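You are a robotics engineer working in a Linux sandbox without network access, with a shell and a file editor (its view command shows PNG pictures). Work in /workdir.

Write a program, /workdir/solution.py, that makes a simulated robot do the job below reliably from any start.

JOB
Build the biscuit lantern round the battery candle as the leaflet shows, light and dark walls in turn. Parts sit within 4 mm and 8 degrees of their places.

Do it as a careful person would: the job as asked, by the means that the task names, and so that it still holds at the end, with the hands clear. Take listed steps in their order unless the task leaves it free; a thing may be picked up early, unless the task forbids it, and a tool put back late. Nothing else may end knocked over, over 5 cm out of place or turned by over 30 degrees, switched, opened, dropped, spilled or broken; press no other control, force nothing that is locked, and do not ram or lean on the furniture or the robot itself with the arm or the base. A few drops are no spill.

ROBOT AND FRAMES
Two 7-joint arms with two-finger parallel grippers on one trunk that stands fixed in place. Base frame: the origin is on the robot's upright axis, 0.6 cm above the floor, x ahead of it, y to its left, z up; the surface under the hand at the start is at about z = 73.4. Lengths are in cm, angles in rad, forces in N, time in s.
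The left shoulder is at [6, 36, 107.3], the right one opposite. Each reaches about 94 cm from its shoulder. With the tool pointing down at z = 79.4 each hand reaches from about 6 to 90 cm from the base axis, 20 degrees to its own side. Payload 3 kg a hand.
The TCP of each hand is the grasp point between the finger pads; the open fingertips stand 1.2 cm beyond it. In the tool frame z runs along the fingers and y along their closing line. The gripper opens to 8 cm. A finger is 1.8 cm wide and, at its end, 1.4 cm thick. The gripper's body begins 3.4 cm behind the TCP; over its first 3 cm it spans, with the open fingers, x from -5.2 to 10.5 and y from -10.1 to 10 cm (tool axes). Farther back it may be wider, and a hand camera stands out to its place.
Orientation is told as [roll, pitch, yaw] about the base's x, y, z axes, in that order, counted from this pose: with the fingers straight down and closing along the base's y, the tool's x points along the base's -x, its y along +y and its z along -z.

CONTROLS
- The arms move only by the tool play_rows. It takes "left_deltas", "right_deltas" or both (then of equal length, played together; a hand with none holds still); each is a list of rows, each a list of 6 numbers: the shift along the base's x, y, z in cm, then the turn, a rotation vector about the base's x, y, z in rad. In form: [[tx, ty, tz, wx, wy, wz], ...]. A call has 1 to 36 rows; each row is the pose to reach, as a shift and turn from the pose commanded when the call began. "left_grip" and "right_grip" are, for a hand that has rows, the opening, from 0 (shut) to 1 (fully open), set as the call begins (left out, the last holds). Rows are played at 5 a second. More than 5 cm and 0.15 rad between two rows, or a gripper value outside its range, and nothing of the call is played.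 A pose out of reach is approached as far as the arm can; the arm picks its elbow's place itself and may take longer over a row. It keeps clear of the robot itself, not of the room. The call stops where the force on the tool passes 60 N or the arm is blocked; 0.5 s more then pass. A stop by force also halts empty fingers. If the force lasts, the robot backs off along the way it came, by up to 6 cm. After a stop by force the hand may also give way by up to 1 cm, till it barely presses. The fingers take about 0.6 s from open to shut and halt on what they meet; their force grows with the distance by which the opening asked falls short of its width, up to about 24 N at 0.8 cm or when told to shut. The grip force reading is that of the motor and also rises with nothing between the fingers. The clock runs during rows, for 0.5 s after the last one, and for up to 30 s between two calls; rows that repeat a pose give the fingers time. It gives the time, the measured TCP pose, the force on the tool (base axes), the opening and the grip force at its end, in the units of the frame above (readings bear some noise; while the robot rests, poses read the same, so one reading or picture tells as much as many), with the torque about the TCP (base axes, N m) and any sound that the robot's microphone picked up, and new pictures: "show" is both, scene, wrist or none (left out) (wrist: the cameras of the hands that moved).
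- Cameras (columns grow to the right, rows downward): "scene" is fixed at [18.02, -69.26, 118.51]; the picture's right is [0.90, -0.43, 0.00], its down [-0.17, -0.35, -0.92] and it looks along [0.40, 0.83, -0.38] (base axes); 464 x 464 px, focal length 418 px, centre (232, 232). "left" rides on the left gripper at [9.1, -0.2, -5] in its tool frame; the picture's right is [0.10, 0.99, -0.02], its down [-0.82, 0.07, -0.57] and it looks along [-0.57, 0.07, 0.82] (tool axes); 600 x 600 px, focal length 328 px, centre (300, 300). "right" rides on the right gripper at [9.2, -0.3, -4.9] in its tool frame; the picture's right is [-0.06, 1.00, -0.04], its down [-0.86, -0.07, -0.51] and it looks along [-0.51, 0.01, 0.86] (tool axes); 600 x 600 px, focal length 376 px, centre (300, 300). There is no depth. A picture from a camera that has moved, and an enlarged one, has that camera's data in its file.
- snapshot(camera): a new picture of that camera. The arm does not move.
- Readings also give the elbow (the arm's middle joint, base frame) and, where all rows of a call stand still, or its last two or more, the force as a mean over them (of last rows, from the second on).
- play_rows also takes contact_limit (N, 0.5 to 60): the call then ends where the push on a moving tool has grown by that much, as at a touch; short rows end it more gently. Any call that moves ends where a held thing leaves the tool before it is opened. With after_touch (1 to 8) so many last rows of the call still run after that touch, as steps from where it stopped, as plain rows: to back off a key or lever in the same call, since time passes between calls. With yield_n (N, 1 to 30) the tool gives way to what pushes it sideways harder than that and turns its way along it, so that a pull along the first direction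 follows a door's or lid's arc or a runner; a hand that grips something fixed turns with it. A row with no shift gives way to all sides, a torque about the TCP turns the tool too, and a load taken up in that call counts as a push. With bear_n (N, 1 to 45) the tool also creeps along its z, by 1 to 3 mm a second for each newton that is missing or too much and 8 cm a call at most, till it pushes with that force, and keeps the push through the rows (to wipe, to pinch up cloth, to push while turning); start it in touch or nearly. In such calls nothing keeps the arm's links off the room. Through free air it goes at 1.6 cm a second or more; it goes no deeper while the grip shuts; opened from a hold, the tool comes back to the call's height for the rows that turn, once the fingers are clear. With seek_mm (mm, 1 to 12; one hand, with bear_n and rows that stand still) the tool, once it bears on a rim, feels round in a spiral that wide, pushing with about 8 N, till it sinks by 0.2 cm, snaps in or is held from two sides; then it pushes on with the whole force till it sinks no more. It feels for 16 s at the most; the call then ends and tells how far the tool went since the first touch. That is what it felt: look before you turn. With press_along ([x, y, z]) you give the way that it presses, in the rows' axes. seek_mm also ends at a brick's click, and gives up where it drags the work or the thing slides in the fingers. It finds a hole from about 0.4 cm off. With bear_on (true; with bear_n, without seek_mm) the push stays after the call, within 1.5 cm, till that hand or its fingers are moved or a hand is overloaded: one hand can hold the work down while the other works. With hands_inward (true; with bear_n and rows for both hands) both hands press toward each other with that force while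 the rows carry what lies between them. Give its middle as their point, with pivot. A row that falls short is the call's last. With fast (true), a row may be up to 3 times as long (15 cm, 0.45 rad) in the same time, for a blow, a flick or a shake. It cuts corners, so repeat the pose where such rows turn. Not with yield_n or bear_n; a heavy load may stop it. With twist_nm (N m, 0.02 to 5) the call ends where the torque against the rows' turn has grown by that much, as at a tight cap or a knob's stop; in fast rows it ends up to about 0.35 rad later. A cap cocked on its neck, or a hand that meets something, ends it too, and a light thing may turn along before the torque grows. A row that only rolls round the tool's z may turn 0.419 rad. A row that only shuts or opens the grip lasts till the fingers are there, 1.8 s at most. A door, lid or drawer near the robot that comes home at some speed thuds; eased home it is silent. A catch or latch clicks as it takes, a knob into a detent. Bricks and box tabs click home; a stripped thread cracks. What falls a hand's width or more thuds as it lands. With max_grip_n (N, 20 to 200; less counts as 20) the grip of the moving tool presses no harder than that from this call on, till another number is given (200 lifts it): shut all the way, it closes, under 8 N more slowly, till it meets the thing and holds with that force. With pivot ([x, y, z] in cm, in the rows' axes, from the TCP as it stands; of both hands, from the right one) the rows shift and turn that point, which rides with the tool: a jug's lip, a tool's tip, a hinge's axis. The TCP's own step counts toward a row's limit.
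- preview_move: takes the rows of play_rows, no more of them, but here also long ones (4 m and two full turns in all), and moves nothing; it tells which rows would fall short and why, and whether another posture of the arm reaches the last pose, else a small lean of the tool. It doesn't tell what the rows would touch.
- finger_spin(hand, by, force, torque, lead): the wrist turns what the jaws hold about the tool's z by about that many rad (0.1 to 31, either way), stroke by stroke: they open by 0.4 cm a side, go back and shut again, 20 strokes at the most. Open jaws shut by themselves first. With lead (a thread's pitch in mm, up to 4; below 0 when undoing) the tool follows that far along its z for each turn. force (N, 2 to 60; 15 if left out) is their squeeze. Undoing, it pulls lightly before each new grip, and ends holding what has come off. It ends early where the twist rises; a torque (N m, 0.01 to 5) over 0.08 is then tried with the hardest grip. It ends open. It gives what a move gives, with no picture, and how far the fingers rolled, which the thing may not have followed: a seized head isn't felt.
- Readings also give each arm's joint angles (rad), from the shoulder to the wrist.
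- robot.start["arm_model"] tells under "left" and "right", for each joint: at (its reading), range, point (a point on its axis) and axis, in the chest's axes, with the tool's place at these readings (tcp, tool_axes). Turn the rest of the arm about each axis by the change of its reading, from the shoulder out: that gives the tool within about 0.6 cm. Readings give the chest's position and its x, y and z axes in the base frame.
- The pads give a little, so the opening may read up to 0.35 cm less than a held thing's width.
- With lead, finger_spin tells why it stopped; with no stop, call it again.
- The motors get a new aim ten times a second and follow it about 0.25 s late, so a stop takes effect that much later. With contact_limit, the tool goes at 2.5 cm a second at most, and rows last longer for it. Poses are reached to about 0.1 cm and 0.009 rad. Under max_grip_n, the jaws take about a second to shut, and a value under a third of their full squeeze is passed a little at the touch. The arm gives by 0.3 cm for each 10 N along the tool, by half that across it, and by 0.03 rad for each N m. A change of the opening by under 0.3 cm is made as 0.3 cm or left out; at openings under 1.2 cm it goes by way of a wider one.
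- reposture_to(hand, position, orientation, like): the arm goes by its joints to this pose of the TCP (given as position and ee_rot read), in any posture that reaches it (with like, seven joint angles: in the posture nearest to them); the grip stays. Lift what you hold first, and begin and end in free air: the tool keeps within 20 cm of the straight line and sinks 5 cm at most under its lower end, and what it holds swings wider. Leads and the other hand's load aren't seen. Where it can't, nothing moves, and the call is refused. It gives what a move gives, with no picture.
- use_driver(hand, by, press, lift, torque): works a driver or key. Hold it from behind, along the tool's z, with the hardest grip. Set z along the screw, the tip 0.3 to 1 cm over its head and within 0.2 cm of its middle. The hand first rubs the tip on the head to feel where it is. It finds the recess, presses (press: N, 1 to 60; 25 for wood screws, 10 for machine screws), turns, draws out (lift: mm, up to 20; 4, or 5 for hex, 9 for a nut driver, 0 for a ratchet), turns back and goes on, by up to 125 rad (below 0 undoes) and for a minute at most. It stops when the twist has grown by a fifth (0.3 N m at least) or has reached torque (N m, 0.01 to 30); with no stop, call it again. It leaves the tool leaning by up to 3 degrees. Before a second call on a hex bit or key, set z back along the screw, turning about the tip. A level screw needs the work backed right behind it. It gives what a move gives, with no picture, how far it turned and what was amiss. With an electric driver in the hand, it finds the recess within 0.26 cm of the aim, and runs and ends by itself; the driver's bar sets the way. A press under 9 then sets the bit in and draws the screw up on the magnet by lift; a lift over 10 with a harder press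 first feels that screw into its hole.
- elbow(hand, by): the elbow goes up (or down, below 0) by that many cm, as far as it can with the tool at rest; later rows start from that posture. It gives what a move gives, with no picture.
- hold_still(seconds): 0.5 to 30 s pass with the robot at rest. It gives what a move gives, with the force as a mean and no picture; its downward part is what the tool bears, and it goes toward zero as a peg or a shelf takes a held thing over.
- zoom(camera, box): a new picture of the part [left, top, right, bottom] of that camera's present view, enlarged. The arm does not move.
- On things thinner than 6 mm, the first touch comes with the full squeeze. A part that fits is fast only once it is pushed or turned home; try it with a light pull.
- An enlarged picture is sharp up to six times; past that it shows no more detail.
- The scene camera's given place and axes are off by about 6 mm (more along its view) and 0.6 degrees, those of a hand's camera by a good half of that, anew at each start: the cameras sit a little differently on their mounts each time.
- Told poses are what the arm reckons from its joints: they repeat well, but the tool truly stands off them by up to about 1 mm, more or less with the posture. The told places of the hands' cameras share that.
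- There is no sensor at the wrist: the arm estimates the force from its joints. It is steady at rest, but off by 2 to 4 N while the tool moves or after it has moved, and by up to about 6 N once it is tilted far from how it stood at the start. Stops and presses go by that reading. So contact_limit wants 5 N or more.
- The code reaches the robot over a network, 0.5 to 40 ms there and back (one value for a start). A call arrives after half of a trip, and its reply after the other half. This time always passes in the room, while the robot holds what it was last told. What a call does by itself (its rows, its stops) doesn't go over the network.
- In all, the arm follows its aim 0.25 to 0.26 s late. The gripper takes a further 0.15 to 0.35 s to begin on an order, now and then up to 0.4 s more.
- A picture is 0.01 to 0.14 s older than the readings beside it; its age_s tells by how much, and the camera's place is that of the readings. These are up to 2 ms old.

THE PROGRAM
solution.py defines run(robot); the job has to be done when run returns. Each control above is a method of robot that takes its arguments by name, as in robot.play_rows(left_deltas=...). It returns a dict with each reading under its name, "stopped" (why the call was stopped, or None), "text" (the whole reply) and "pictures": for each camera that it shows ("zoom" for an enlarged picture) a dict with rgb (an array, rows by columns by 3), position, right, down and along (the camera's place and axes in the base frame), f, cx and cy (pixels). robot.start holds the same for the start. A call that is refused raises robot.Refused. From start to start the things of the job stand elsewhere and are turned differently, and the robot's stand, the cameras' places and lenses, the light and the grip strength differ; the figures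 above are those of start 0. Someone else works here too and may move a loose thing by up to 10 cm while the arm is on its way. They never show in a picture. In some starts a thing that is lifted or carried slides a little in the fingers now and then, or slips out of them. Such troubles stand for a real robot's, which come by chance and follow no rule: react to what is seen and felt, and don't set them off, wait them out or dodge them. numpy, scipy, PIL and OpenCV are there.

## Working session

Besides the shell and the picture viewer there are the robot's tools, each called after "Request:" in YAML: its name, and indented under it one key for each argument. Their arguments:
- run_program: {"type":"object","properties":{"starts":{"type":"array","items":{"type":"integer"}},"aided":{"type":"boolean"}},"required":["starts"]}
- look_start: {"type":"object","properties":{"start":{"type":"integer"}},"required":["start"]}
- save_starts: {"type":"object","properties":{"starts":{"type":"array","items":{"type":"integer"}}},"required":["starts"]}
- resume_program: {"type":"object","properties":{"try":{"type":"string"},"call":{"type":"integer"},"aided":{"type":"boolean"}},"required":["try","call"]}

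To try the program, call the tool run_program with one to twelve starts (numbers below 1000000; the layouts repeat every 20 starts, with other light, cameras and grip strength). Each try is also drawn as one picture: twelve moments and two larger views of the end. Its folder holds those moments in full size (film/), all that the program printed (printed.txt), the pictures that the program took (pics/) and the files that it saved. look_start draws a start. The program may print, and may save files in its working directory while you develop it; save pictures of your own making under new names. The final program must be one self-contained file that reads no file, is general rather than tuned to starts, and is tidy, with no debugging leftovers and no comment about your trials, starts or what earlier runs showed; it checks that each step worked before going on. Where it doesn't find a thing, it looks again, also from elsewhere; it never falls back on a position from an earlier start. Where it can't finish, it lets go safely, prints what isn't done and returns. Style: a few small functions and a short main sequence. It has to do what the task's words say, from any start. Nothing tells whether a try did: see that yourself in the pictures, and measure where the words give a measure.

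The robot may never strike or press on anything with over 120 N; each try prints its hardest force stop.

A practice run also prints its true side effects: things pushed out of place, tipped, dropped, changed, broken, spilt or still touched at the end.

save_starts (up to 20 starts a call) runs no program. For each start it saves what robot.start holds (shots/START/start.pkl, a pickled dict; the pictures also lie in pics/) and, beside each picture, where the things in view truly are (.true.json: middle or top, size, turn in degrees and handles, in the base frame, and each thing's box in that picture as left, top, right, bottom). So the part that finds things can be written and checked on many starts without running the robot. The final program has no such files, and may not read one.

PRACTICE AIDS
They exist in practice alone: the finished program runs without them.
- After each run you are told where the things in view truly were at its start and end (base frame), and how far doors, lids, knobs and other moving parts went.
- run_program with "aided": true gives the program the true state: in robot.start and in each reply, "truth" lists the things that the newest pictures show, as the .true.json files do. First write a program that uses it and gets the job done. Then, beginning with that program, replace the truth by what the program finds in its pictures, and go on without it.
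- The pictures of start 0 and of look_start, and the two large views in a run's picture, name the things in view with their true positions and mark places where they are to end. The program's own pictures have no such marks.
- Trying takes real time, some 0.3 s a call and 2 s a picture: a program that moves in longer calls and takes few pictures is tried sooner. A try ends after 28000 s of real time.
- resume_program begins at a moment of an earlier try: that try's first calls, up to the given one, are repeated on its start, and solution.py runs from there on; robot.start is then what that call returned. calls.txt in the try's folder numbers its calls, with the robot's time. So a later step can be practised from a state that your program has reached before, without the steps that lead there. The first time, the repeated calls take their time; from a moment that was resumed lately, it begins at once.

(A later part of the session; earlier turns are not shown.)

```bash
cd /workdir && cat src/e_arm.py src/f_setup.py src/g_bench.py
```

```text
# ---------------------------------------------------------------- the arms

FINGER = Shape(box((-0.9, 0, -0.7), (0.9, 1.4, 1.2)), box((-1, 0.2, -3.4), (1, 2.4, -0.7)), spacing=0.8)
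PALM = Shape(box((-2.3, -10.2, -5), (2.3, 10.2, -3.4)), box((-5.4, -1.8, -8), (-2.3, 1.8, -3.9)), spacing=0.95)
WRIST = Shape(box((-3.2, -10.2, -9.7), (3.2, 10.2, -5)), disc(5, -28, -9.7, 8), spacing=2.5)
CAMERA = Shape(box((-1.9, -2, -3.4), (2.5, 2, 1.1)), box((-6, -0.8, -5), (-1.9, 0.8, -1)), spacing=1.0)
LINK = Shape(lathe([(0, -9), (8, -4.5), (8, 4.5), (0, 9)], 6), spacing=9)
TOUCH = 0.3


class Arm:
    """One arm with its gripper and hand camera."""

    def __init__(self, robot, side):
        self.robot, self.side, self.sign = robot, side, 1 if side == "left" else -1
        self.model = {key: np.array(value) for key, value in robot.start["arm_model"][side].items()}
        self.chest = np.array(robot.start["chest position"])
        self.shoulder = self.chest + self.model["point"][0]
        self.home = frame(self.shoulder + [36, 8 * self.sign, 0]) @ DOWN
        self.read(robot.start)
        picture = robot.start["pictures"][side]
        camera = frame(picture["position"])
        camera[:3, :3] = np.transpose([picture["right"], picture["down"], picture["along"]])
        self.mount = inv(self.pose) @ frame(camera[:3, 3], turn_of(camera))
        self.f, self.width, self.white = picture["f"], len(picture["rgb"]), np.full(3, 180.0)
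        self.aim, self.other, self.held, self.hold, self.source = self.pose, None, None, None, None
        self.rng = np.random.default_rng(0)

    def read(self, reply):
        turn = Rotation.from_euler("xyz", reply[self.side + "_ee_rot"]).as_rotvec()
        self.pose = frame(reply[self.side + "_position"], turn) @ DOWN
        self.joints = np.array(reply[self.side + "_joint angles"])
        self.gap, self.squeeze = reply[self.side + "_finger_gap"], reply[self.side + "_finger_force"]

    def points(self, gap):
        """Points all over the hand, in the tool's frame."""
        finger = FINGER.points + gap / 2 * Y
        return np.vstack([finger, finger * [1, -1, 1], PALM.points, WRIST.points, CAMERA.points + self.mount[:3, 3]])

    def screen(self, pose, gap):
        finger = FINGER.triangles + gap / 2 * Y
        return moved(pose, np.vstack([finger, finger * [1, -1, 1], PALM.triangles, WRIST.triangles]))

    def bearing(self, point):
        return np.arctan2(point[..., 1] - self.shoulder[1], point[..., 0] - self.shoulder[0])

    def split(self, pose):
        """Place, lean and heading of the tool; the heading is counted within the wrist's range."""
        lean = swing(-Z, pose[..., :3, 2])
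        middle = self.bearing(pose[..., :3, 3] - 20 * pose[..., :3, 2]) + self.sign * self.model["range"][6].mean()
        heading = (turn_of(frame(turn=-lean) @ pose @ DOWN)[..., 2] - middle + np.pi) % (2 * np.pi) - np.pi + middle
        return np.concatenate([pose[..., :3, 3], lean, heading[..., None]], axis=-1)

    def forward(self, joints):
        """Tool poses, and the joints' axes and places, for rows of joint angles."""
        pose, axes, points = frame(np.tile(self.chest, (len(joints), 1))), [], []
        for angle, axis, point in zip((joints - self.model["at"]).T, unit(self.model["axis"]), self.model["point"]):
            axes.append(pose[:, :3, :3] @ axis)
            points.append(moved(pose, [point])[:, 0])
            pose = pose @ frame(point, angle[:, None] * axis) @ frame(-point)
        tool = frame(self.model["tcp"])
        tool[:3, :3] = self.model["tool_axes"].T
        return pose @ tool, np.array(axes), np.array(points)

    def solve(self, poses):
        """Which poses are reached, elbow up and with room to spare, and points along the arm in each of them."""
        low, high = (self.model["range"] + [0.2, -0.2]).T
        low[3] = 0.85
        bearing = self.bearing(poses[:, :3, 3])
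        joints = np.tile([0, 0.4, 0, 1.7, 0, 1.0, 0], (len(poses), 1))
        joints[:, 0], joints[:, 6] = -self.sign * bearing, self.sign * (self.split(poses)[:, 6] - bearing)
        for _ in range(18):
            pose, axes, points = self.forward(joints)
            error = np.c_[(poses - pose)[:, :3, 3] / 30, turn_of(poses @ inv(pose))]
            jacobian = np.concatenate([np.cross(axes, pose[:, :3, 3] - points) / 30, axes], axis=2).transpose(1, 2, 0)
            jacobian[:, :, 2] *= 0.3
            back = jacobian.transpose(0, 2, 1)
            change = (back @ np.linalg.solve(jacobian @ back + 0.003 * np.eye(6), error[..., None]))[..., 0]
            joints = np.clip(joints + np.clip(change, -0.4, 0.4) * [1, 1, 0.3, 1, 1, 1, 1], low, high)
        hand = moved(poses, [[0, 0, -15], [0, 7, -6], [0, -7, -6], [7, 0, -6], [0, 0, 0]])
        limbs = np.concatenate([np.linspace(points[3], points[5], 6, axis=1), hand], axis=1)
        return norm(error, axis=1) < 0.003, limbs, joints

    def forearm(self, joints):
        """Points on the underside of the forearm and wrist, for rows of joint angles."""
        _, axes, points = self.forward(joints)
        sides = np.stack([unit(points[3] - points[5]), axes[5]], axis=1)
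        return points[5][:, None] + np.mgrid[-2:24:2.5, -12:13:3].reshape(2, -1).T @ sides - 6 * Z

    def path(self, stops, pace):
        """Poses, one for each row, from the first stop through the others at up to pace cm a row."""
        stops, rows = self.split(np.array(stops)), []
        for start, way in zip(stops, np.diff(stops, axis=0)):
            count = int(np.ceil(max(0.1, norm(way[:3]) / pace, (norm(way[3:6]) + abs(way[6])) / 0.14)))
            rows += [start + way * (i + 1) / count for i in range(count)]
        rows = np.array(rows)
        return frame(rows[:, :3], rows[:, 3:6]) @ spun(rows[:, 6]) @ DOWN

    def play(self, goals, pace, **options):
        """Go through the goals; gives the reason why they were not reached, or None."""
        for _ in range(4):
            reason = self.play_once(goals, pace, **options)
            if not (reason and "left the tool" in reason and (not self.held or self.grips())):
                break
        return reason

    def play_once(self, goals, pace, gap=None, **options):
        poses = self.path([self.aim, *goals], pace)
        if gap is not None:
            options[self.side + "_grip"] = float(np.clip(gap / 8, 0, 1))
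        for rows in np.array_split(poses, (len(poses) + 35) // 36):
            deltas = np.c_[(rows - self.aim)[:, :3, 3], turn_of(rows @ inv(self.aim))]
            reply = self.robot.play_rows(**{self.side + "_deltas": deltas.tolist()}, **options)
            self.read(reply)
            if self.held:
                self.held.pose = self.pose @ self.hold
            miss = twist_of(inv(rows[-1]) @ self.pose)
            if reply["stopped"] or norm(miss[:3]) > 0.5 or norm(miss[3:]) > 0.04:
                self.aim = self.pose
                return reply["stopped"] or "it fell short"
            self.aim = rows[-1] @ frame(0.2 * miss[:3], 0.2 * miss[3:])
        return None

    def move(self, *goals, pace=4.0, **options):
        reason = self.play(goals, pace, **options)
        if reason:
            raise Trouble(f"the {self.side} arm stopped: {reason}")

    def jaws(self, gap):
        rows = {self.side + "_deltas": [[0] * 6], self.side + "_grip": float(min(gap / 8, 1))}
        self.read(self.robot.play_rows(**rows))

    def feel(self, readings=4):
        """Mean squeeze of the jaws once they have come to rest."""
        forces = []
        for _ in range(readings):
            self.read(self.robot.hold_still(seconds=0.5))
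            forces.append(self.squeeze)
        return np.mean(forces[1:])

    def grips(self):
        return self.squeeze > 2 * TOUCH or self.feel(10) > TOUCH / 2

    def pinch(self, width, once):
        """Grip with a few newtons; gives whether the jaws bear on something of about this width.

        Jaws that stall more than half a millimetre from the opening asked squeeze hard, which crushes biscuit.
        A change of 0.22 cm is made as 0.3 cm, so they bear on the part without being asked to pass its width.
        With once, the first hold is kept, since the part would topple if it were let go."""
        if width < 1:
            return self.pinch_thin(width, once)
        self.jaws(width + (0.46 if once else 0.55))
        touched = np.inf
        for attempt in range(10):
            self.jaws(self.gap - 0.3)
            self.jaws(self.gap - 0.22)
            force = self.feel()
            if force > 0.6 and once or force > 1.7 - 0.08 * attempt and touched - self.gap < 0.06:
                return True
            if self.gap < 0.94 * width - 0.2:
                break
            touched = self.gap if force > 0.6 else np.inf
            self.jaws(self.gap + 0.5)
        return False

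    def poise(self, width):
        """The jaws move by whole millimetres: stir them till they stand where that takes them just past a thin part."""
        for stir in range(60):
            if abs((self.gap - max(width - 0.015, 0.59)) % 0.1 - 0.066) > 0.013 + 0.0003 * stir:
                self.jaws(self.rng.uniform(0.85, 0.95) if self.gap > 1.03 else self.rng.uniform(1.1, 1.19))
            elif self.gap < 1.3:
                self.jaws(1.6)
            else:
                return

    def pinch_thin(self, width, once):
        for enough in [TOUCH] * 2 if once else [1.0, 0.8, 0.6, 0.5, 0.4]:
            self.poise(width)
            self.feel()
            self.jaws(max(width - 0.015, 0.57))
            if self.feel() > enough:
                return True
            self.jaws(1.15)
            self.jaws(0.95)
        return False

    def picture(self, target=None, radius=None):
        """The hand camera's whole view, or an enlarged one of a ball round the target."""
        camera, window = self.pose @ self.mount, [0, 0, self.width, self.width]
        if target is not None:
            local = moved(inv(camera), [target])[0]
            half = int(np.clip(radius * norm(local) / local[2] ** 2 * self.f, self.width / 12, self.width / 2))
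            u, v = np.clip(local[:2] / local[2] * self.f + self.width / 2, half, self.width - half).astype(int).tolist()
            window = [u - half, v - half, u + half, v + half]
        picture = self.robot.zoom(camera=self.side, box=window)["pictures"]["zoom"]
        return View(picture, camera, self.white, [arm.screen(arm.pose, arm.gap) for arm in (self, self.other)])

    def facing(self, target, turned, distance):
        """Poses, turned so from pointing down, in which the camera sees the target clear of the fingers."""
        return frame(target) @ turned @ DOWN @ frame(-self.mount[:3, 3] - distance * unit(Z - 0.38 * X))

    def vantage(self, target, heading, distance, lean=0.0):
        """Reachable pose that shows the target to the camera; the tool leans outward as far as it has to."""
        across = np.cross(unit((target - self.shoulder) * [1, 1, 0]), Z)
        poses = self.facing(target, spun(np.arange(lean, 1.0, 0.1), across) @ spun(heading), distance)
        return poses[np.argmax(self.solve(poses)[0])]

    def park(self):
        """Go aside, and take the elbow-up posture again if the arm has strayed from it."""
        if norm(self.aim - self.home) > 1:
            self.play([raised(self.aim, max(0, self.home[2, 3] - self.aim[2, 3] - 8))], 4)
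            if self.play([self.home], 4) or abs(self.joints[2]) > 0.4:
                self.reposture(self.home)

    def reposture(self, pose):
        angles = Rotation.from_matrix((pose @ DOWN)[:3, :3]).as_euler("xyz")
        with contextlib.suppress(self.robot.Refused):
            self.read(self.robot.reposture_to(hand=self.side, position=pose[:3, 3].tolist(),
                                              orientation=angles.tolist(), like=self.solve(pose[None])[2][0].tolist()))
            self.aim = self.pose


# ---------------------------------------------------------------- finding the base and truing the cameras

def spot_base(view, height):
    """How well the white double ring of the base shows on a level plane at this height, where, and how large."""
    cell, best = 0.25, (0, None, 1)
    ground = np.mgrid[30:105:cell, -45:50:cell, 0:1].T[0] + height * Z
    pixels = view.project(ground)
    blue = ndimage.gaussian_filter(view.colours(pixels)[..., 2] * view.shows(pixels), 1.2)
    spread = np.sqrt(ndimage.uniform_filter(blue ** 2, 61) - ndimage.uniform_filter(blue, 61) ** 2 + 0.002)
    radius = np.hypot(*np.mgrid[-30:31, -30:31]) * cell
    for size in np.arange(0.84, 1.13, 0.02):
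        pattern = np.interp(radius / size, [1.5, 2.1, 2.7, 3.5, 4.2, 4.8, 5.5, 6.5], [0, 0.8, 0, 0, 1, 0.6, 1, 0])
        score = cv2.filter2D(blue, -1, (pattern - pattern.mean()) / pattern.std() / pattern.size) / spread
        best = max(best, (score.max(), ground.reshape(-1, 3)[score.argmax()], size), key=lambda found: found[0])
    return best


def seek_base(arms):
    """Rough place of the base's rails, from one outlook after another till they show clearly."""
    for ahead, aside, heading in (50, 26, 0.5), (56, 12, 0.1), (48, 30, 0), (62, 24, 1.0):
        found = []
        for arm in arms:
            arm.other.park()
            arm.move(frame([ahead, arm.sign * aside, 108], -arm.sign * heading * Z) @ DOWN)
            found.append(spot_base(arm.picture(), TABLE + 4))
        score, place, _ = max(found, key=lambda spot: spot[0])
        if score > 0.6:
            return place
    raise Trouble("the base was not found")


def sight_base(view, shape, height):
    """Pose of a base of scale 1 that fits this picture, or None."""
    score, place, size = spot_base(view, height)
    if score < 0.4:
        return None
    place = view.pose[:3, 3] + (place - view.pose[:3, 3]) / size
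    give = np.diag([0.4, 0.4, 0, 0.01, 0.01, 0.07])
    give[:3, 2] = 0.03 * (place - view.pose[:3, 3])
    starts = frame(place - 2.6 * Z) @ spun(np.radians([-24, -12, 0, 12, 24]))
    pose, quality = max((fit(shape, start, [view], give) for start in starts), key=lambda found: found[1])
    pose, quality = fit(shape, max(pose @ spun(circle(6)), key=np.trace), [view], give)
    return pose if quality > 0.6 else None


def sight_all_round(arm, shape, place):
    """(Arm, tool pose, base as the camera sees it) from several sides; the rails also give the camera's white."""
    rails = moved(spun(circle(6)), [[5.45, y, RAIL] for y in range(-2, 3)]).reshape(-1, 3)
    sightings, whites = [], []
    arm.other.park()
    for heading, distance, lean in (1.2, 25, 0), (0, 42, 0), (0, 30, 0.55), (0, 23, 0), (-1.5, 36, 0.4), (-2.9, 25, 0):
        arm.play([arm.vantage(place, arm.bearing(place) + arm.sign * heading, distance, lean)] * 3, pace=4)
        view = arm.picture(place - Z, 11)
        pose = sight_base(view, shape, place[2])
        if pose is not None:
            sightings.append((arm, arm.pose, inv(view.pose) @ pose))
            whites.append(view.colours(view.project(moved(pose, rails))) * view.white)
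    if len(sightings) < 3:
        raise Trouble("the base does not show clearly")
    arm.white = np.percentile(np.vstack(whites), 75, axis=0)
    return sightings


def true_up(arms, sightings):
    """Pose and scale of the base on which the sightings agree once the cameras' mounts are corrected."""
    def errors(x):
        mounts = {arm: arm.mount @ frame(fix[:3], fix[3:]) for arm, fix in zip(arms, x[5:].reshape(2, 6))}
        misses = [twist_of(inv(frame(x[:3], x[3] * Z)) @ tool @ mounts[arm] @ frame(seen[:3, 3] * x[4], turn_of(seen)))
                  for arm, tool, seen in sightings]
        return np.r_[np.ravel(misses / np.repeat([0.03, 0.0015], 3)), x[5:] / np.repeat([0.3, 0.006] * 2, 3)]

    arm, tool, seen = sightings[0]
    start = np.r_[twist_of(tool @ arm.mount @ seen)[[0, 1, 2, 5]], 1, np.zeros(12)]
    x = optimize.least_squares(errors, start, loss="soft_l1", f_scale=1.5, x_scale="jac").x
    if np.percentile(abs(errors(x)), 85) > 6:
        raise Trouble("the views of the base do not agree")
    for arm, fix in zip(arms, x[5:].reshape(2, 6)):
        arm.mount = arm.mount @ frame(fix[:3], fix[3:])
    return frame(x[:3], x[3] * Z), x[4]


# ---------------------------------------------------------------- what stands where

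STILL, LEANING = np.diag([0.1, 0.1, 0.04, 0.01, 0.01, 0.03]), np.diag([0.25, 0.25, 0.15, 0.1, 0.1, 0.08])
SLIDING = np.diag([0.2, 0.2, 0.02, 0.001, 0.001, 0.03])
LANDMARKS = {"base": SLIDING, "roof": np.diag([0.2, 0.2, 0.03, 0.004, 0.004, 0.03])}


class Bench:
    """The two arms, the board, the parts that lie loose or are built in, and what was seen beside the board."""

    def __init__(self, arms):
        place, shape = seek_base(arms), Shape(*SOLIDS["base"])
        sightings = [seen for arm in arms[::-1] for seen in sight_all_round(arm, shape, place)]
        self.board, self.scale = true_up(arms, sightings)
        self.shapes = {kind: Shape(*[solid * self.scale for solid in solids]) for kind, solids in SOLIDS.items()}
        self.holders, self.base = self.thing("holders", self.board), self.thing("base", self.board)
        self.arms, self.built, self.loose = arms, [self.base], []
        self.surveys, self.unsure, self.clutter = 0, False, np.zeros((0, 3))
        self.failed_grips, self.vain_looks = [], []

    def thing(self, kind, pose):
        return Thing(kind, self.shapes[kind], pose)

    def without(self, *things):
        return [thing for thing in [self.holders] + self.built + self.loose if thing not in things]

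    def missing(self):
        return list((Counter(STEPS) - Counter(thing.kind for thing in self.without())).elements())

    def wants(self, part):
        """Whether such a part is still missing, and it neither floats beside the board nor lies in a known thing."""
        corners = moved(inv(self.board) @ part.pose, part.shape.corners)
        afloat = self.beyond(corners.mean(axis=0)).max() > 2.5 and corners[:, 2].min() > -0.6
        return part.kind in self.missing() and not afloat and not any(overlap(part, thing) for thing in self.without())

    def sway(self):
        """How far the mouth of the roof's tube stands off the base's axis."""
        roof = next((thing for thing in self.built if thing.kind == "roof"), self.base)
        return ((roof.pose - self.base.pose) @ [0, 0, TUBE * self.scale, 1])[:3] * [1, 1, 0]

    def beyond(self, places):
        """How far places, in the board's frame, lie beyond its front or rear edge, and beyond its sides."""
        return abs(places[..., :2] - BOARD_MIDDLE * self.scale) - BOARD_HALF * self.scale

    def screens(self, thing):
        """Triangles of the neighbours that may hide the thing."""
        return [moved(near.pose, near.shape.triangles) for near in self.without(thing)
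                if norm(near.middle - thing.middle) < near.shape.radius + 14]

    def in_view(self, thing, view):
        """Share of the thing that the view can show."""
        points = moved(thing.pose, thing.shape.points[::20])
        covered = hidden(view.pose[:3, 3], points, np.vstack(view.screens + self.screens(thing)))
        return np.mean(view.shows(view.project(points)) & ~covered)

    def check_round(self, part, view):
        """Make sure that the loose parts round this one, as far as the view shows them, stand where they were seen."""
        near = [other for other in self.loose if 0 < norm(other.middle - part.middle) < 18]
        for other in [other for other in near if self.in_view(other, view) > 0.6]:
            if fit(other.shape, other.pose, [view], LEANING, self.screens(other))[1] < 0.35:
                self.loose.remove(other)
                self.detect([view], [])
                raise Trouble(f"the {other.kind} has moved")

    def refit(self, thing, views, give, tries=1, least=0.42):
        """Put the thing's model where the views show it; gives how well they do, or 0 if they do not."""
        rng, screens, quality = np.random.default_rng(0), self.screens(thing), -1
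        for attempt in range(tries):
            spread = max(1, attempt / 8)
            start = nudged(thing.pose, give @ rng.normal(0, 1.5 * spread * (attempt > 0), 6))
            found = fit(thing.shape, start, views, give * np.sqrt(spread), screens)
            if found[1] > max(quality + 0.02 * spread, 0.58 * (spread > 1.5) - 0.01):
                pose, quality = found
            if quality > max(0.7 - 0.01 * attempt, 0.58):
                break
        colour = likeness(thing.kind, thing.shape, pose, views)
        if quality < (least if colour > 0.1 else 0.6):
            return 0
        change = pose @ inv(thing.pose)
        for rider in self.built[self.built.index(thing):] if thing in self.built else [thing]:
            rider.pose = change @ rider.pose
        return quality * (colour + 1e-3) ** 0.3

    def weigh(self, part, views, tries):
        """How well the nearest views show the part: a tall one as it stands, or else, with more tries, leaning."""
        near = sorted(views, key=lambda view: (not view.shows(view.project(part.middle)),
                                               norm(view.pose[:3, 3] - part.middle)))[:4]
        upright = part.pose[2, 2] > 0.999 and part.shape.radius > 3.2
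        merit = self.refit(part, near, 1.5 * SLIDING) if upright else 0
        if not upright or merit < 0.5 and tries > 1:
            merit = self.refit(part, near, LEANING, tries) or merit
        if part.kind in WALLS:
            part.kind = max(WALLS, key=lambda kind: likeness(kind, part.shape, part.pose, near))
        return merit

    def detect(self, views, guesses):
        """Add the missing parts that the views show clearly to the loose ones; gives those that are in doubt."""
        sheets, known = Survey(views, self.board), list(self.loose)
        tried = [(self.weigh(part, views, tries=6), 0.3, part) for part in guesses]
        for fallen in False, True:
            for kind, count in Counter(self.missing()).items():
                poses = rests(kind, self.shapes[kind], -BOARD_THICKNESS * self.scale, fallen)
                for score, pose in sheets.peaks(kind, self.shapes[kind], poses, 3 + 3 * count):
                    part = self.thing(kind, pose)
                    tried.append((self.weigh(part, views, tries=1), score, part))
            self.loose = list(known)
            for merit, _, part in sorted(tried, key=lambda entry: -entry[0]):
                if merit > (0.4 if part.pose[2, 2] > 0.85 else 0.55) and self.wants(part):
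                    self.loose.append(part)
        return [part for *_, part in sorted(tried, key=lambda entry: -entry[0] - entry[1])]


def overlap(part, thing):
    """Whether much of the part lies inside the thing."""
    points, skin = moved(inv(thing.pose) @ part.pose, part.shape.points[::10]), thing.shape.skin
    distance, nearest = cKDTree(skin[:, :3]).query(points)
    outward = np.sum((points - skin[nearest, :3]) * skin[nearest, 3:6], axis=1)
    inside = (distance < 1) & (outward < 0.3 * distance - 0.15)
    centred = norm(part.middle - thing.middle) < 0.5 and thing.kind != "roof"
    return centred or np.mean(inside) > 0.08 or np.mean(distance < 0.25) > 0.55


class Relief:
    """Height of the bench at each place: near to what it is, padded, and wide of all that may stand off the board."""
    CELL, HALF = 0.2, 300

    def __init__(self, bench, things):
        self.board = bench.board
        self.places = (np.indices((2 * self.HALF,) * 2).transpose(1, 2, 0) - self.HALF) * self.CELL
        beyond = bench.beyond(self.places)
        self.outside = beyond.max(axis=2)
        ground = np.where(self.outside < 0.2, 0, -BOARD_THICKNESS * bench.scale)
        tops = np.full(ground.shape, -9.0)
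        np.maximum.at(tops, *self.cells(bench.clutter - 0.4 * Z))
        tops = ndimage.maximum_filter(tops, 5)
        for thing in things:
            np.maximum.at(tops, *self.cells(moved(thing.pose, thing.shape.points)))
        behind = np.interp(beyond[..., 0] * (self.places[..., 0] > 0), [1, 6, 8], [-1.4, 6, 27])
        beside = np.where(beyond[..., 1] > 2.5, 8.5, -9)
        self.near = np.maximum(ground + 0.1, ndimage.maximum_filter(tops, 3) + 0.2)
        self.padded = np.maximum(ground, ndimage.maximum_filter(tops, 11) + 0.6)
        self.wide = np.max([self.padded, behind, beside], axis=0)

    def cells(self, points):
        x, y, z = np.moveaxis(moved(inv(self.board), points), -1, 0)
        return tuple(np.clip(a / self.CELL + self.HALF + 0.5, 0, 2 * self.HALF - 1).astype(int) for a in (x, y)), z

    def rise(self, points):
        """How far the points have to rise to be well clear of everything."""
        cells, height = self.cells(points)
        return (self.wide[cells] - height).max(axis=-1)

    def strain(self, poses, points):
        """How far the points have to rise, in each pose, to be just clear, and how awkward the pose is then."""
        cells, height = self.cells(moved(poses, points))
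        rise = (self.near[cells] - height).max(axis=1, initial=0)
        crowding = sum(np.sqrt(np.clip(level[cells] - height - rise[:, None], 0, 1).mean(axis=1))
                       for level in (self.padded, self.wide))
        return rise, 0.5 * rise + 2 * crowding + 1.2 * np.arccos(np.clip(-poses[:, 2, 2], -1, 1))

    def reached(self, arm, poses):
        """Which poses the arm reaches with its forearm clear."""
        reached, _, joints = arm.solve(poses)
        cells, height = self.cells(arm.forearm(joints))
        return reached & (height > self.padded[cells]).all(axis=1)

    def free_spots(self, radius):
        """Poses, in the board's frame, at the most open places on its front half."""
        room = np.minimum(ndimage.distance_transform_edt(self.near < 0.5) * self.CELL, 1 - self.outside)
        room = room * (self.places[..., 0] < 0)
        room = (room * (room == ndimage.maximum_filter(room, 25))).ravel()
        spots = []
        for index in np.argsort(-room)[:200]:
            place = np.r_[self.places.reshape(-1, 2)[index], 0]
            if room[index] >= min(room.max(), radius + 2) and all(norm(place - spot) > 4 for spot in spots):
                spots.append(place)
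        return frame(spots[:4])
```

```bash
cd /workdir && cat src/h_plan.py
```

```text
# ---------------------------------------------------------------- planning

PITCHES = np.unique(np.outer(np.radians([0, 10, 20, 28, 36, 45, 55, 70, 90, 105, 120]), [1, -1]))
OPENING, LETTING_GO = 1.0, 0.6


@dataclass
class Site:
    """Where a part is to go: poses on the thing that bears it, how deep it goes in, how far it may slide home."""
    bearer: Thing
    seats: np.ndarray
    depth: float = 0.0
    slide: float = 0.1

    def holds(self, part):
        """Whether the part sits in one of the seats; a wall has to stand plumb for the roof to go in."""
        middle, slant = frame(part.shape.middle), [0.032 if part.kind in WALLS else 0.1, 0.1, 0.132]
        misses = inv(self.bearer.pose @ self.seats @ middle) @ part.pose @ middle
        return np.any((norm(misses[:, :3, 3], axis=1) < 0.35) & (abs(turn_of(misses)) < slant).all(axis=1))


def site_for(bench, kind):
    offset, headings, depth, slide = SEATS[kind]
    seats = spun(headings) @ frame(offset * bench.scale)
    if kind in FLAT:
        seats = np.vstack([seats @ spun(np.pi / 2), seats @ spun(-np.pi / 2)])
    taken = [inv(bench.base.pose) @ thing.pose for thing in bench.built if thing.kind == kind]
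    free = [all(norm((seat - pose)[:3, 3]) > 2 for pose in taken) for seat in seats]
    return Site(bench.base, seats[free], depth * bench.scale, slide)


def rest_sites(bench, part):
    """Open places on the board for setting the part down: standing (the crescent on its rim), or else lying."""
    relief, sites = Relief(bench, bench.without(*[arm.held for arm in bench.arms])), []
    spots, sides = relief.free_spots(part.shape.radius), spun(np.pi / 2, X) @ spun(circle(FLAT.get(part.kind, 48)))
    standing = spun([EDGEWISE, -EDGEWISE] if part.kind == "crescent" else [0], Y)
    lying = sides[[np.argmax(sides[:, 2, :3] @ part.pose[2, :3])]]
    for ways, slide in (standing, 0.1), (lying, 1.5):
        ways = (spun(circle(12))[:, None] @ ways).reshape(-1, 4, 4) @ frame(-part.shape.middle)
        seats = spots[:, None] @ raised(ways, -moved(ways, part.shape.corners)[..., 2].min(axis=1))
        sites.append(Site(bench.holders, seats.reshape(-1, 4, 4), slide=slide if part.kind in FLAT else 0.6))
    return sites


def width_of(part, tool):
    """Width of the part, where it is gripped, along the jaws' closing line; a slight slant does not count."""
    corners = part.shape.corners[part.shape.corners[:, 2] > (2 * DECK if part.kind == "roof" else -1)]
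    line = tool[:3, 1] @ part.pose[:3, :3]
    return np.ptp(corners @ unit(line * (abs(line) > 0.15)))


def best_ending(arm, relief, site, holds, costs, width):
    """(Cost, index of the hold, seat) of the easiest way to bring a part so held to one of the site's seats."""
    ends = site.bearer.pose @ site.seats[:, None] @ inv(holds)
    rise, cost = np.swapaxes([relief.strain(tools, arm.points(width + LETTING_GO)) for tools in ends], 0, 1)
    cost = cost + costs + 0.08 * abs(arm.split(ends)[..., 6] - arm.bearing(ends[..., :3, 3]))
    cost += 1.5 * np.maximum(arm.sign * ends[..., 1, 2] - 0.35, 0)
    options = np.argwhere((rise <= site.slide) & (ends[..., 2, 2] < -0.35))
    options = options[np.argsort(cost[tuple(options.T)])]
    for first in range(0, len(options), 200):
        batch = options[first:first + 200]
        for seat, hold in batch[relief.reached(arm, ends[tuple(batch.T)])]:
            return cost[seat, hold], hold, site.seats[seat]
    return np.inf, None, None


def plan(bench, part, site, ignored=()):
    """(Cost, arm, tool pose for the grip, seat) of the easiest way to take the part to the site, or None."""
    relief, routes = Relief(bench, bench.without(part, *ignored)), []
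    part = part.turned_over() if part.capsized else part
    for (height, slack, headings, awkward), arm in itertools.product(GRIPS[part.kind], bench.arms):
        if awkward and any(route[0] < awkward for route in routes):
            break
        tools = part.pose @ frame(height * bench.scale * Z) @ spun(headings)[:, None] @ DOWN @ spun(PITCHES, Y)
        tools = tools[(tools[..., 2, 2] < -0.5) & (abs(tools[..., 2, 1]) < 0.25)]
        if len(tools) == 0 or arm.sign * part.middle[1] < -22:
            continue
        width = width_of(part, tools[0])
        rise, costs = relief.strain(tools, arm.points(width + OPENING))
        tools = raised(tools, rise)
        costs += 0.08 * abs(arm.split(tools)[:, 6] - arm.bearing(part.middle)) - 0.01 * arm.sign * part.middle[1]
        costs += abs(tools[:, 2, 1]) + awkward
        for failed in bench.failed_grips:
            costs += 3 * (norm((tools - failed)[:, :3, 3], axis=1) < 2) * (abs(tools[:, :3, 1] @ failed[:3, 1]) > 0.9)
        roomy = moved(inv(tools) @ part.pose, part.shape.corners)[..., 2].min(axis=-1) > -2.7
        free = roomy & (rise <= slack) & relief.reached(arm, tools)
        if free.any():
            cost, index, seat = best_ending(arm, relief, site, inv(tools[free]) @ part.pose, costs[free], width)
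            routes += [(cost, arm, tools[free][index], seat)] * (index is not None)
    return min(routes, key=lambda route: route[0], default=None)


def plan_ahead(bench, part, site, later):
    """As plan, but to a seat from which the part can be taken on to one of the later sites, if there are any."""
    site = copy.copy(site)
    while len(site.seats) and (route := plan(bench, part, site)):
        parked = bench.thing(part.kind, site.bearer.pose @ route[3])
        if not later or any(plan(bench, parked, onward, [part]) for onward in later):
            return route
        site.seats = site.seats[norm(site.seats - route[3], axis=(1, 2)) > 0.72]
    return None


def blocker(bench, part, site):
    """One of the fewest loose neighbours without which the part could be taken to the site, or None."""
    near = [other for other in bench.loose if 0 < norm(other.middle - part.middle) < 14]
    near.sort(key=lambda other: norm(other.middle - part.middle))
    for count in 1, 2, 3:
        for others in itertools.combinations(near[:5], count):
            if plan(bench, part, site, others):
                return others[0]
    return None


def hemmed_in(bench, part):
    """Whether the part would be hard to take at its turn, with the lantern's walls and roof standing by then."""
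    future, earlier = copy.copy(bench), STEPS[:STEPS.index(part.kind)]
    future.built, future.loose = [bench.base], [other for other in bench.loose if other.kind not in earlier]
    for kind in earlier:
        site = site_for(future, kind)
        future.built.append(bench.thing(kind, site.bearer.pose @ site.seats[0]))
    route = plan(future, part, site_for(future, part.kind), future.loose)
    return route is None or route[0] > 2.2


def outlook(bench, arm, part, end, hold):
    """Pose from which the other arm, well clear of this one, best sees the part on its way into the seat."""
    watcher, pose = arm.other, raised(end, 2) @ hold
    target, points = moved(pose, [part.shape.middle])[0], moved(pose, part.shape.edges[::8, 0])
    headings = watcher.sign * np.radians(np.arange(-95, 40, 15))
    turned = (spun(headings)[:, None] @ spun([-0.45, -0.7], Y)).reshape(-1, 4, 4)
    poses = np.vstack([watcher.facing(target, turned, distance) for distance in (36, 43, 50, 58)] + [[watcher.home]])
    reached, limbs, _ = watcher.solve(poses)
    worker = arm.solve(arm.path([arm.aim, raised(end, 12), end], 4))[1]
    apart = cKDTree(np.vstack(worker)).query(np.hstack([limbs, (2 * limbs + limbs[-1]) / 3]))[0].min(axis=1)
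    walls = [moved(thing.pose, thing.shape.triangles) for thing in bench.without(part) if thing.kind in WALLS]
    forearm = [LINK.triangles + point for point in worker[-1, :6]]
    screens = np.vstack([arm.screen(end, width_of(part, part.pose @ inv(hold))) + 2 * Z] + forearm + walls)
    eyes, own = (poses @ watcher.mount)[:, :3, 3], unit((end @ arm.mount)[:3, 3] - target)
    worth = np.array([np.mean(~hidden(eye, points, screens)) for eye in eyes]) + 0.05
    worth *= (0.3 + norm(np.cross(unit(eyes - target), own), axis=1)) / np.sqrt(norm(eyes - target, axis=1))
    if part.kind in FLAT:
        worth *= 0.1 + abs(unit(eyes - target) @ end[:3, 1])
    worth *= reached & (apart > 19) & (poses[:, 2, 3] > bench.board[2, 3] + 22)
    return poses[np.argmax(worth[:-1])] if worth[:-1].any() else watcher.home
```

```bash
cd /workdir && cat src/i_job.py
```

```text
# ---------------------------------------------------------------- looking

def travel(bench, arm, goal, gap=None):
    """Take the hand, and what it holds, over everything on the bench to above the goal."""
    points = arm.points(max(arm.gap, gap or 0))
    if arm.held:
        points = np.vstack([points, moved(arm.hold, arm.held.shape.points[::3])])
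    way = arm.path([arm.aim, arm.aim, goal], 1.5)
    swept = np.concatenate([moved(way, points), arm.forearm(arm.solve(way)[2])], axis=1)
    height = np.max(way[:, 2, 3] + Relief(bench, bench.without(arm.held)).rise(swept)) + (3.5 if arm.held else 1.5)
    start, end = (raised(pose, max(0, height - pose[2, 3])) for pose in (arm.aim, goal))
    arm.move(start, start, start, end, end, pace=3, gap=gap)


def look_round(bench, target, headings, distance, radius=None):
    """Views of the target from these sides, taken by the nearer arm."""
    arm = min(bench.arms, key=lambda arm: norm(arm.shoulder - target))
    arm.other.park()
    if abs(arm.joints[2]) > 0.7:
        arm.park()
    views = []
    for heading in headings:
        travel(bench, arm, arm.vantage(target, arm.bearing(target) + arm.sign * heading, distance), gap=8)
        views.append(arm.picture(target, radius) if radius else arm.picture())
    return views


def survey(bench, guesses=()):
    """Find the loose parts: look over the whole board, each time from other places, then closely at doubtful ones."""
    views, turn, outward = [], 0.45 * np.sin(2.0 * bench.surveys), 4 * (bench.surveys % 3)
    bench.surveys += 1
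    for arm in sorted(bench.arms, key=lambda arm: -norm(arm.aim - arm.home)):
        arm.other.park()
        for x, y, heading in (-4, 3, 0), (-10, 22, 0), (-12, 20, -1.57), (8, 18, -1.57):
            target = moved(bench.board, [[x, (y + outward) * arm.sign, 0]])[0]
            arm.play([arm.vantage(target, (heading + turn) * arm.sign, 37)] * 2, pace=4)
            views.append(arm.picture())
    if len(bench.built) == 1 and not bench.refit(bench.base, views[::4], SLIDING):
        base = bench.base
        base.pose = Survey(views, bench.board).peaks("base", base.shape, rests("base", base.shape, 0, False), 1)[0][1]
        bench.refit(base, views[::4], 2 * SLIDING, tries=4)
    guesses, bench.loose = bench.loose + list(guesses), []
    doubts = (part for part in bench.detect(views, guesses)
              if bench.wants(part) and all(norm(part.middle - spot) > 2.5 for spot in bench.vain_looks[-9:]))
    for part in itertools.islice(doubts, 5):
        spot, count = part.middle, len(bench.loose)
        bench.detect(look_round(bench, spot, (1.2, 0, -1.5), 30, part.shape.radius + 4), [part])
        bench.vain_looks += [spot] * (len(bench.loose) == count)


def find_top(bench, part, views, merit):
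    """Turn the part's model over where the part is, or may just as well be, the other way up."""
    pose = part.pose
    if part.kind == "dome":
        part.pose = part.turned_over().pose
        if bench.refit(part, views, LEANING, tries=6) < merit * 0.85 ** pose[2, 2]:
            part.pose = pose
    elif part.kind in WALLS and pose[2, 2] < 0.99 and upside_down(part, bench.scale, views):
        part.pose = part.turned_over().pose
    elif part.kind.endswith("ring") and pose[2, 2] < 0:
        part.pose = part.turned_over().pose


def inspect(bench, part):
    """Fit the part's model to views from close by; near a side of the board, also see what stands beside it."""
    place = moved(inv(bench.board), [part.middle])[0]
    if place[2] < 3.6 and bench.beyond(place)[1] > -7:
        ground = part.middle - place[2] * Z
        points = level_outlines(look_round(bench, ground, (1.5, 0, -1.5, -3), 36), ground)
        keep = bench.beyond(moved(inv(bench.board), points))[:, 1] > 1.2
        for thing in bench.loose:
            keep &= cKDTree(moved(thing.pose, thing.shape.points) / [1, 1, 2]).query(points / [1, 1, 2])[0] > 1
        bench.clutter = points[keep]
    views = look_round(bench, part.middle, (-1.5, 0), 26, part.shape.radius + 2)
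    merit = bench.refit(part, views, LEANING, tries=6, least=0.5)
    if not merit:
        raise Trouble(f"the {part.kind} is not where it was seen")
    find_top(bench, part, views, merit)
    return views


# ---------------------------------------------------------------- handling

def approach(bench, arm, part, tool):
    arm.other.park()
    travel(bench, arm, tool, gap=width_of(part, tool) + OPENING)


def pick(bench, arm, part, tool, views):
    """Check from just above that the part is still there, take it and lift it."""
    hold, width = inv(tool) @ part.pose, width_of(part, tool)
    above = moved(part.pose, part.shape.corners)[:, 2].max() + 2.5 - tool[2, 3]
    if width < 1:
        arm.poise(width)
    bench.failed_grips.append(tool)
    arm.move(raised(tool, above), raised(tool, above), pace=0.45, contact_limit=9)
    view = arm.picture()
    if bench.in_view(part, view) > 0.2 and not all(bench.refit(part, more + [view], STILL) for more in ([], views)):
        raise Trouble(f"the {part.kind} has moved")
    bench.check_round(part, view)
    tool = frame((part.pose @ inv(hold) - tool)[:3, 3] * [1, 1, 0]) @ tool
    arm.move(tool, tool, pace=0.35, contact_limit=9)
    unsteady = part.pose[2, 2] > 0.9 and (part.kind == "crescent" or part.kind in FLAT and width > 1)
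    if not arm.pinch(width, once=unsteady):
        arm.jaws(width + OPENING)
        raise Trouble(f"the grip on the {part.kind} failed")
    bench.failed_grips.pop()
    arm.held, arm.hold, arm.source = part, inv(arm.pose) @ part.pose, tool
    arm.move(raised(tool, 2.5), pace=0.6)


def watch(bench, arm, part, site):
    """Views of the part from both hands; over the lantern, those that show the lantern, made to agree on its place."""
    def track(thing, views):
        return bench.refit(thing, views, LANDMARKS[thing.kind], tries=24, least=0.33)

    far = bench.base.middle if site.depth else part.middle
    views = [arm.other.picture((part.middle + far) / 2, norm(part.middle - far) / 2 + 7), arm.picture()]
    if not site.depth:
        return views
    marks = [thing for thing in bench.built if thing.kind in LANDMARKS]
    places = {view: marks[-1].pose[:3, 3] for view in views if track(marks[-1], [view])}
    if len(places) == 2 and norm(error := np.subtract(*places.values())) < 1.5:
        views[0].pose = frame(-error) @ views[0].pose
    for thing in marks if places else []:
        track(thing, list(places))
    if not places or norm(bench.sway()) > 1.5:
        raise Trouble("the lantern is not where it was seen")
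    return list(places)


def locate(bench, arm, site):
    """See how the part lies in the fingers."""
    part = arm.held
    if not arm.grips():
        raise Trouble(f"the {part.kind} has slipped out of the fingers")
    axes, lever = arm.pose[:3, :3], part.pose[:3, 3] - arm.pose[:3, 3]
    rock = 0.05 if part.kind in FLAT and arm.gap > 1 else 0.015
    give = np.block([[axes, np.cross(axes.T, lever).T], [0 * axes, axes]]) * [0.25, 0.06, 0.3, rock, 0.06, rock]
    if not bench.refit(part, watch(bench, arm, part, site), give, tries=50):
        raise Trouble(f"the {part.kind} does not show in the fingers")
    arm.hold = inv(arm.pose) @ part.pose


def place(bench, arm, site, seat):
    """Line the held part up over the seat, lower it, and let go once the cameras show that it has gone in.

    A part that sits on the roof's tube first draws the roof back to the middle of the walls."""
    def tool(height):
        return frame(height * Z + bench.sway() * bool(site.depth)) @ site.bearer.pose @ seat @ inv(arm.hold)

    part = arm.held
    travel(bench, arm, tool(site.depth + 1))
    locate(bench, arm, site)
    for _ in range(4):
        arm.move(tool((arm.pose - tool(0))[2, 3]), tool(site.depth + 0.8), tool(site.depth + 0.8), pace=1)
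        locate(bench, arm, site)
        if not site.depth:
            bench.check_round(part, arm.picture())
        short = Relief(bench, bench.without(part)).strain(tool(0)[None], arm.points(arm.gap + LETTING_GO))[0][0]
        arm.move(tool(site.depth + 0.35), pace=0.3)
        arm.play([tool(short - 0.05)] * 2, pace=0.2, contact_limit=8)
        locate(bench, arm, site)
        if (arm.pose - tool(short))[2, 3] < 0.25 and norm((arm.pose - tool(short)) @ arm.hold[:, 3]) < 0.6:
            if site.depth and norm(bench.sway()) > 0.15:
                arm.play([frame(-bench.sway() - 0.05 * unit(bench.sway())) @ arm.aim] * 2, pace=0.1, contact_limit=8)
            return let_go(arm)
        arm.move(raised(arm.aim, (tool(site.depth + 0.8) - arm.aim)[2, 3]), pace=0.5)
    raise Trouble(f"the {part.kind} does not go into its seat")


def let_go(arm):
    part, arm.held = arm.held, None
    arm.jaws(width_of(part, arm.pose) + LETTING_GO)
    above = moved(part.pose, part.shape.corners)[:, 2].max() + 2.5 - arm.aim[2, 3]
    arm.move(arm.aim, raised(arm.aim, above), raised(arm.aim, above), pace=0.6)


def seated(bench, arm, part, site, seat):
    """Whether the cameras show the part, let go, in its seat."""
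    views = watch(bench, arm, part, site)
    part.pose = site.bearer.pose @ seat
    return bench.refit(part, views, 1.5 * STILL, tries=4) and site.holds(part)


def carry(bench, part, site, route, views):
    """Take the part to the site with one arm while the other one watches."""
    _, arm, tool, seat = route
    approach(bench, arm, part, tool)
    hold = inv(tool) @ part.pose
    arm.other.play([outlook(bench, arm, part, raised(site.bearer.pose @ seat @ inv(hold), site.depth), hold)], 4, gap=8)
    pick(bench, arm, part, tool, views)
    place(bench, arm, site, seat)
    if not seated(bench, arm, part, site, seat):
        raise Trouble(f"the {part.kind} does not sit right")
    travel(bench, arm, arm.aim)


def take_over(bench, taker, part):
    """Centre the open jaws on the part that the other hand holds, and grip; gives whether both fingers bear on it."""
    width = width_of(part, taker.pose)
    taker.jaws(width + OPENING)
    if not bench.refit(part, [taker.picture()], LEANING, tries=8):
        return False
    for _ in range(8):
        offset = moved(inv(taker.pose), [part.middle])[0, 1]
        if abs(offset) < 0.025:
            break
        taker.move(*[taker.aim @ frame(0.6 * offset * Y)] * 2)
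    return taker.pinch(width, once=False) and taker.gap < taker.other.gap + 0.08


def turn_over(bench, part, route, views):
    """Lift the capsized part with one hand, pass it to the other one, which faces it, and set it down upright."""
    giver, taker, tool = route[1], route[1].other, route[2]
    approach(bench, giver, part, tool)
    pick(bench, giver, part, tool, views)
    giver.park()
    crosswise = np.arctan2(giver.hold[1, 1], giver.hold[1, 0])
    meetings = frame(giver.chest + 46 * X) @ spun(giver.sign * np.pi / 2, X) @ spun(circle(24))
    ends = {giver: meetings @ inv(giver.hold), taker: meetings @ frame(1.2 * Z, crosswise * Z) @ DOWN}
    best = np.argmin(sum(arm.split(ends[arm])[:, 6] ** 2 + 99 * ~arm.solve(ends[arm])[0] for arm in ends))
    giver.move(*[ends[giver][best]] * 2, pace=2)
    taker.move(*[ends[taker][best] @ frame(-8 * Z)] * 2, gap=8)
    locate(bench, giver, rest_sites(bench, part)[0])
    taker.move(*[part.pose @ inv(meetings[best]) @ ends[taker][best]] * 2, pace=0.45, contact_limit=9)
    keeper = taker if any(take_over(bench, taker, part) for _ in range(4)) else giver
    keeper.held, keeper.hold, keeper.other.held = part, inv(keeper.pose) @ part.pose, None
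    keeper.other.jaws(keeper.gap + 2 * OPENING)
    keeper.other.move(keeper.other.aim @ frame(-10 * Z), pace=1)
    stand_back(bench)


def advance(bench, part, site=None, depth=0):
    """Bring the part to the site, or else it or a neighbour that is in the way aside; gives whether it is there."""
    views = inspect(bench, part)
    if site and site.holds(part):
        return True
    goals = [site] * bool(site) + rest_sites(bench, part)
    for goal, later in [(goal, goals[:i]) for i, goal in enumerate(goals)] + [(goal, []) for goal in goals[1:]]:
        route = plan_ahead(bench, part, goal, later)
        if route and part.capsized:
            turn_over(bench, part, route, views)
            return False
        if route:
            carry(bench, part, goal, route, views)
            return goal is site
        neighbour = depth < 2 and not plan(bench, part, goal) and blocker(bench, part, goal)
        if neighbour and (goal is not site or part.kind in FLAT or neighbour.kind not in FLAT):
            return advance(bench, neighbour, depth=depth + 1)
    raise Trouble(f"the {part.kind} cannot be gripped where it is")


def set_down(bench, arm):
    """Put what the hand holds on an open place on the board, or else back where it was taken."""
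    relief, goal = Relief(bench, bench.without(arm.held)), arm.source
    for site in rest_sites(bench, arm.held):
        site.slide = 2.0
        seat = best_ending(arm, relief, site, arm.hold[None], 0, arm.gap)[2]
        if seat is not None:
            goal = bench.board @ seat @ inv(arm.hold)
            break
    arm.other.park()
    travel(bench, arm, goal)
    arm.play([goal], pace=0.3, contact_limit=8)
    let_go(arm)


def stand_back(bench):
    """Set down what a hand still holds and lift both hands clear."""
    for arm in bench.arms:
        if arm.held and not arm.grips():
            arm.held = None
        arm.play([raised(arm.aim, 2)] * 2, pace=0.6)
        if arm.held:
            set_down(bench, arm)
        travel(bench, arm, arm.aim)


# ---------------------------------------------------------------- the job

def make_room(bench, kind):
    """Set the part aside, while it can still be reached, if the lantern would hem it in; gives whether it is free."""
    hemmed = [part for part in bench.loose if part.kind == kind and hemmed_in(bench, part)]
    return not hemmed or advance(bench, hemmed[0])


def add(bench, kind):
    """Take the easiest part of this kind a step toward its seat; gives whether it is built in."""
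    site, parts = site_for(bench, kind), [part for part in bench.loose if part.kind == kind]
    if not parts:
        raise Trouble(f"no {kind} was found")
    part = min(parts, key=lambda part: -99 if site.holds(part) else (plan(bench, part, site) or [99])[0])
    if advance(bench, part, site):
        bench.loose.remove(part)
        bench.built.append(part)
    return part in bench.built


def persist(bench, step, kind, tries):
    """Repeat the step till it is done, standing back and looking afresh after any trouble; gives whether it is done."""
    for _ in range(tries):
        try:
            if bench.unsure:
                stand_back(bench)
                seats = bench.base.pose @ site_for(bench, kind).seats[:STEPS.count(kind) * (step is add)]
                survey(bench, [bench.thing(kind, seat) for seat in seats])
            bench.unsure = False
            if step(bench, kind):
                return True
        except Trouble as trouble:
            bench.unsure = True
            print(f"Trouble: {trouble}")
    return False


def run(robot):
    left, right = arms = [Arm(robot, "left"), Arm(robot, "right")]
    left.other, right.other = right, left
    steps = list(STEPS)
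    try:
        bench = Bench(arms)
        while bench.missing() and bench.surveys < 3:
            survey(bench)
        for kind in "roof", "large ring", "small ring", "dome":
            persist(bench, make_room, kind, tries=3)
        while steps and persist(bench, add, steps[0], tries=12):
            steps.pop(0)
        stand_back(bench)
    except (Trouble, robot.Refused) as trouble:
        print(f"Trouble: {trouble}")
    for arm in arms:
        arm.park()
    print(f"Not done: {', '.join(steps)}." if steps else "The lantern is built.")
```

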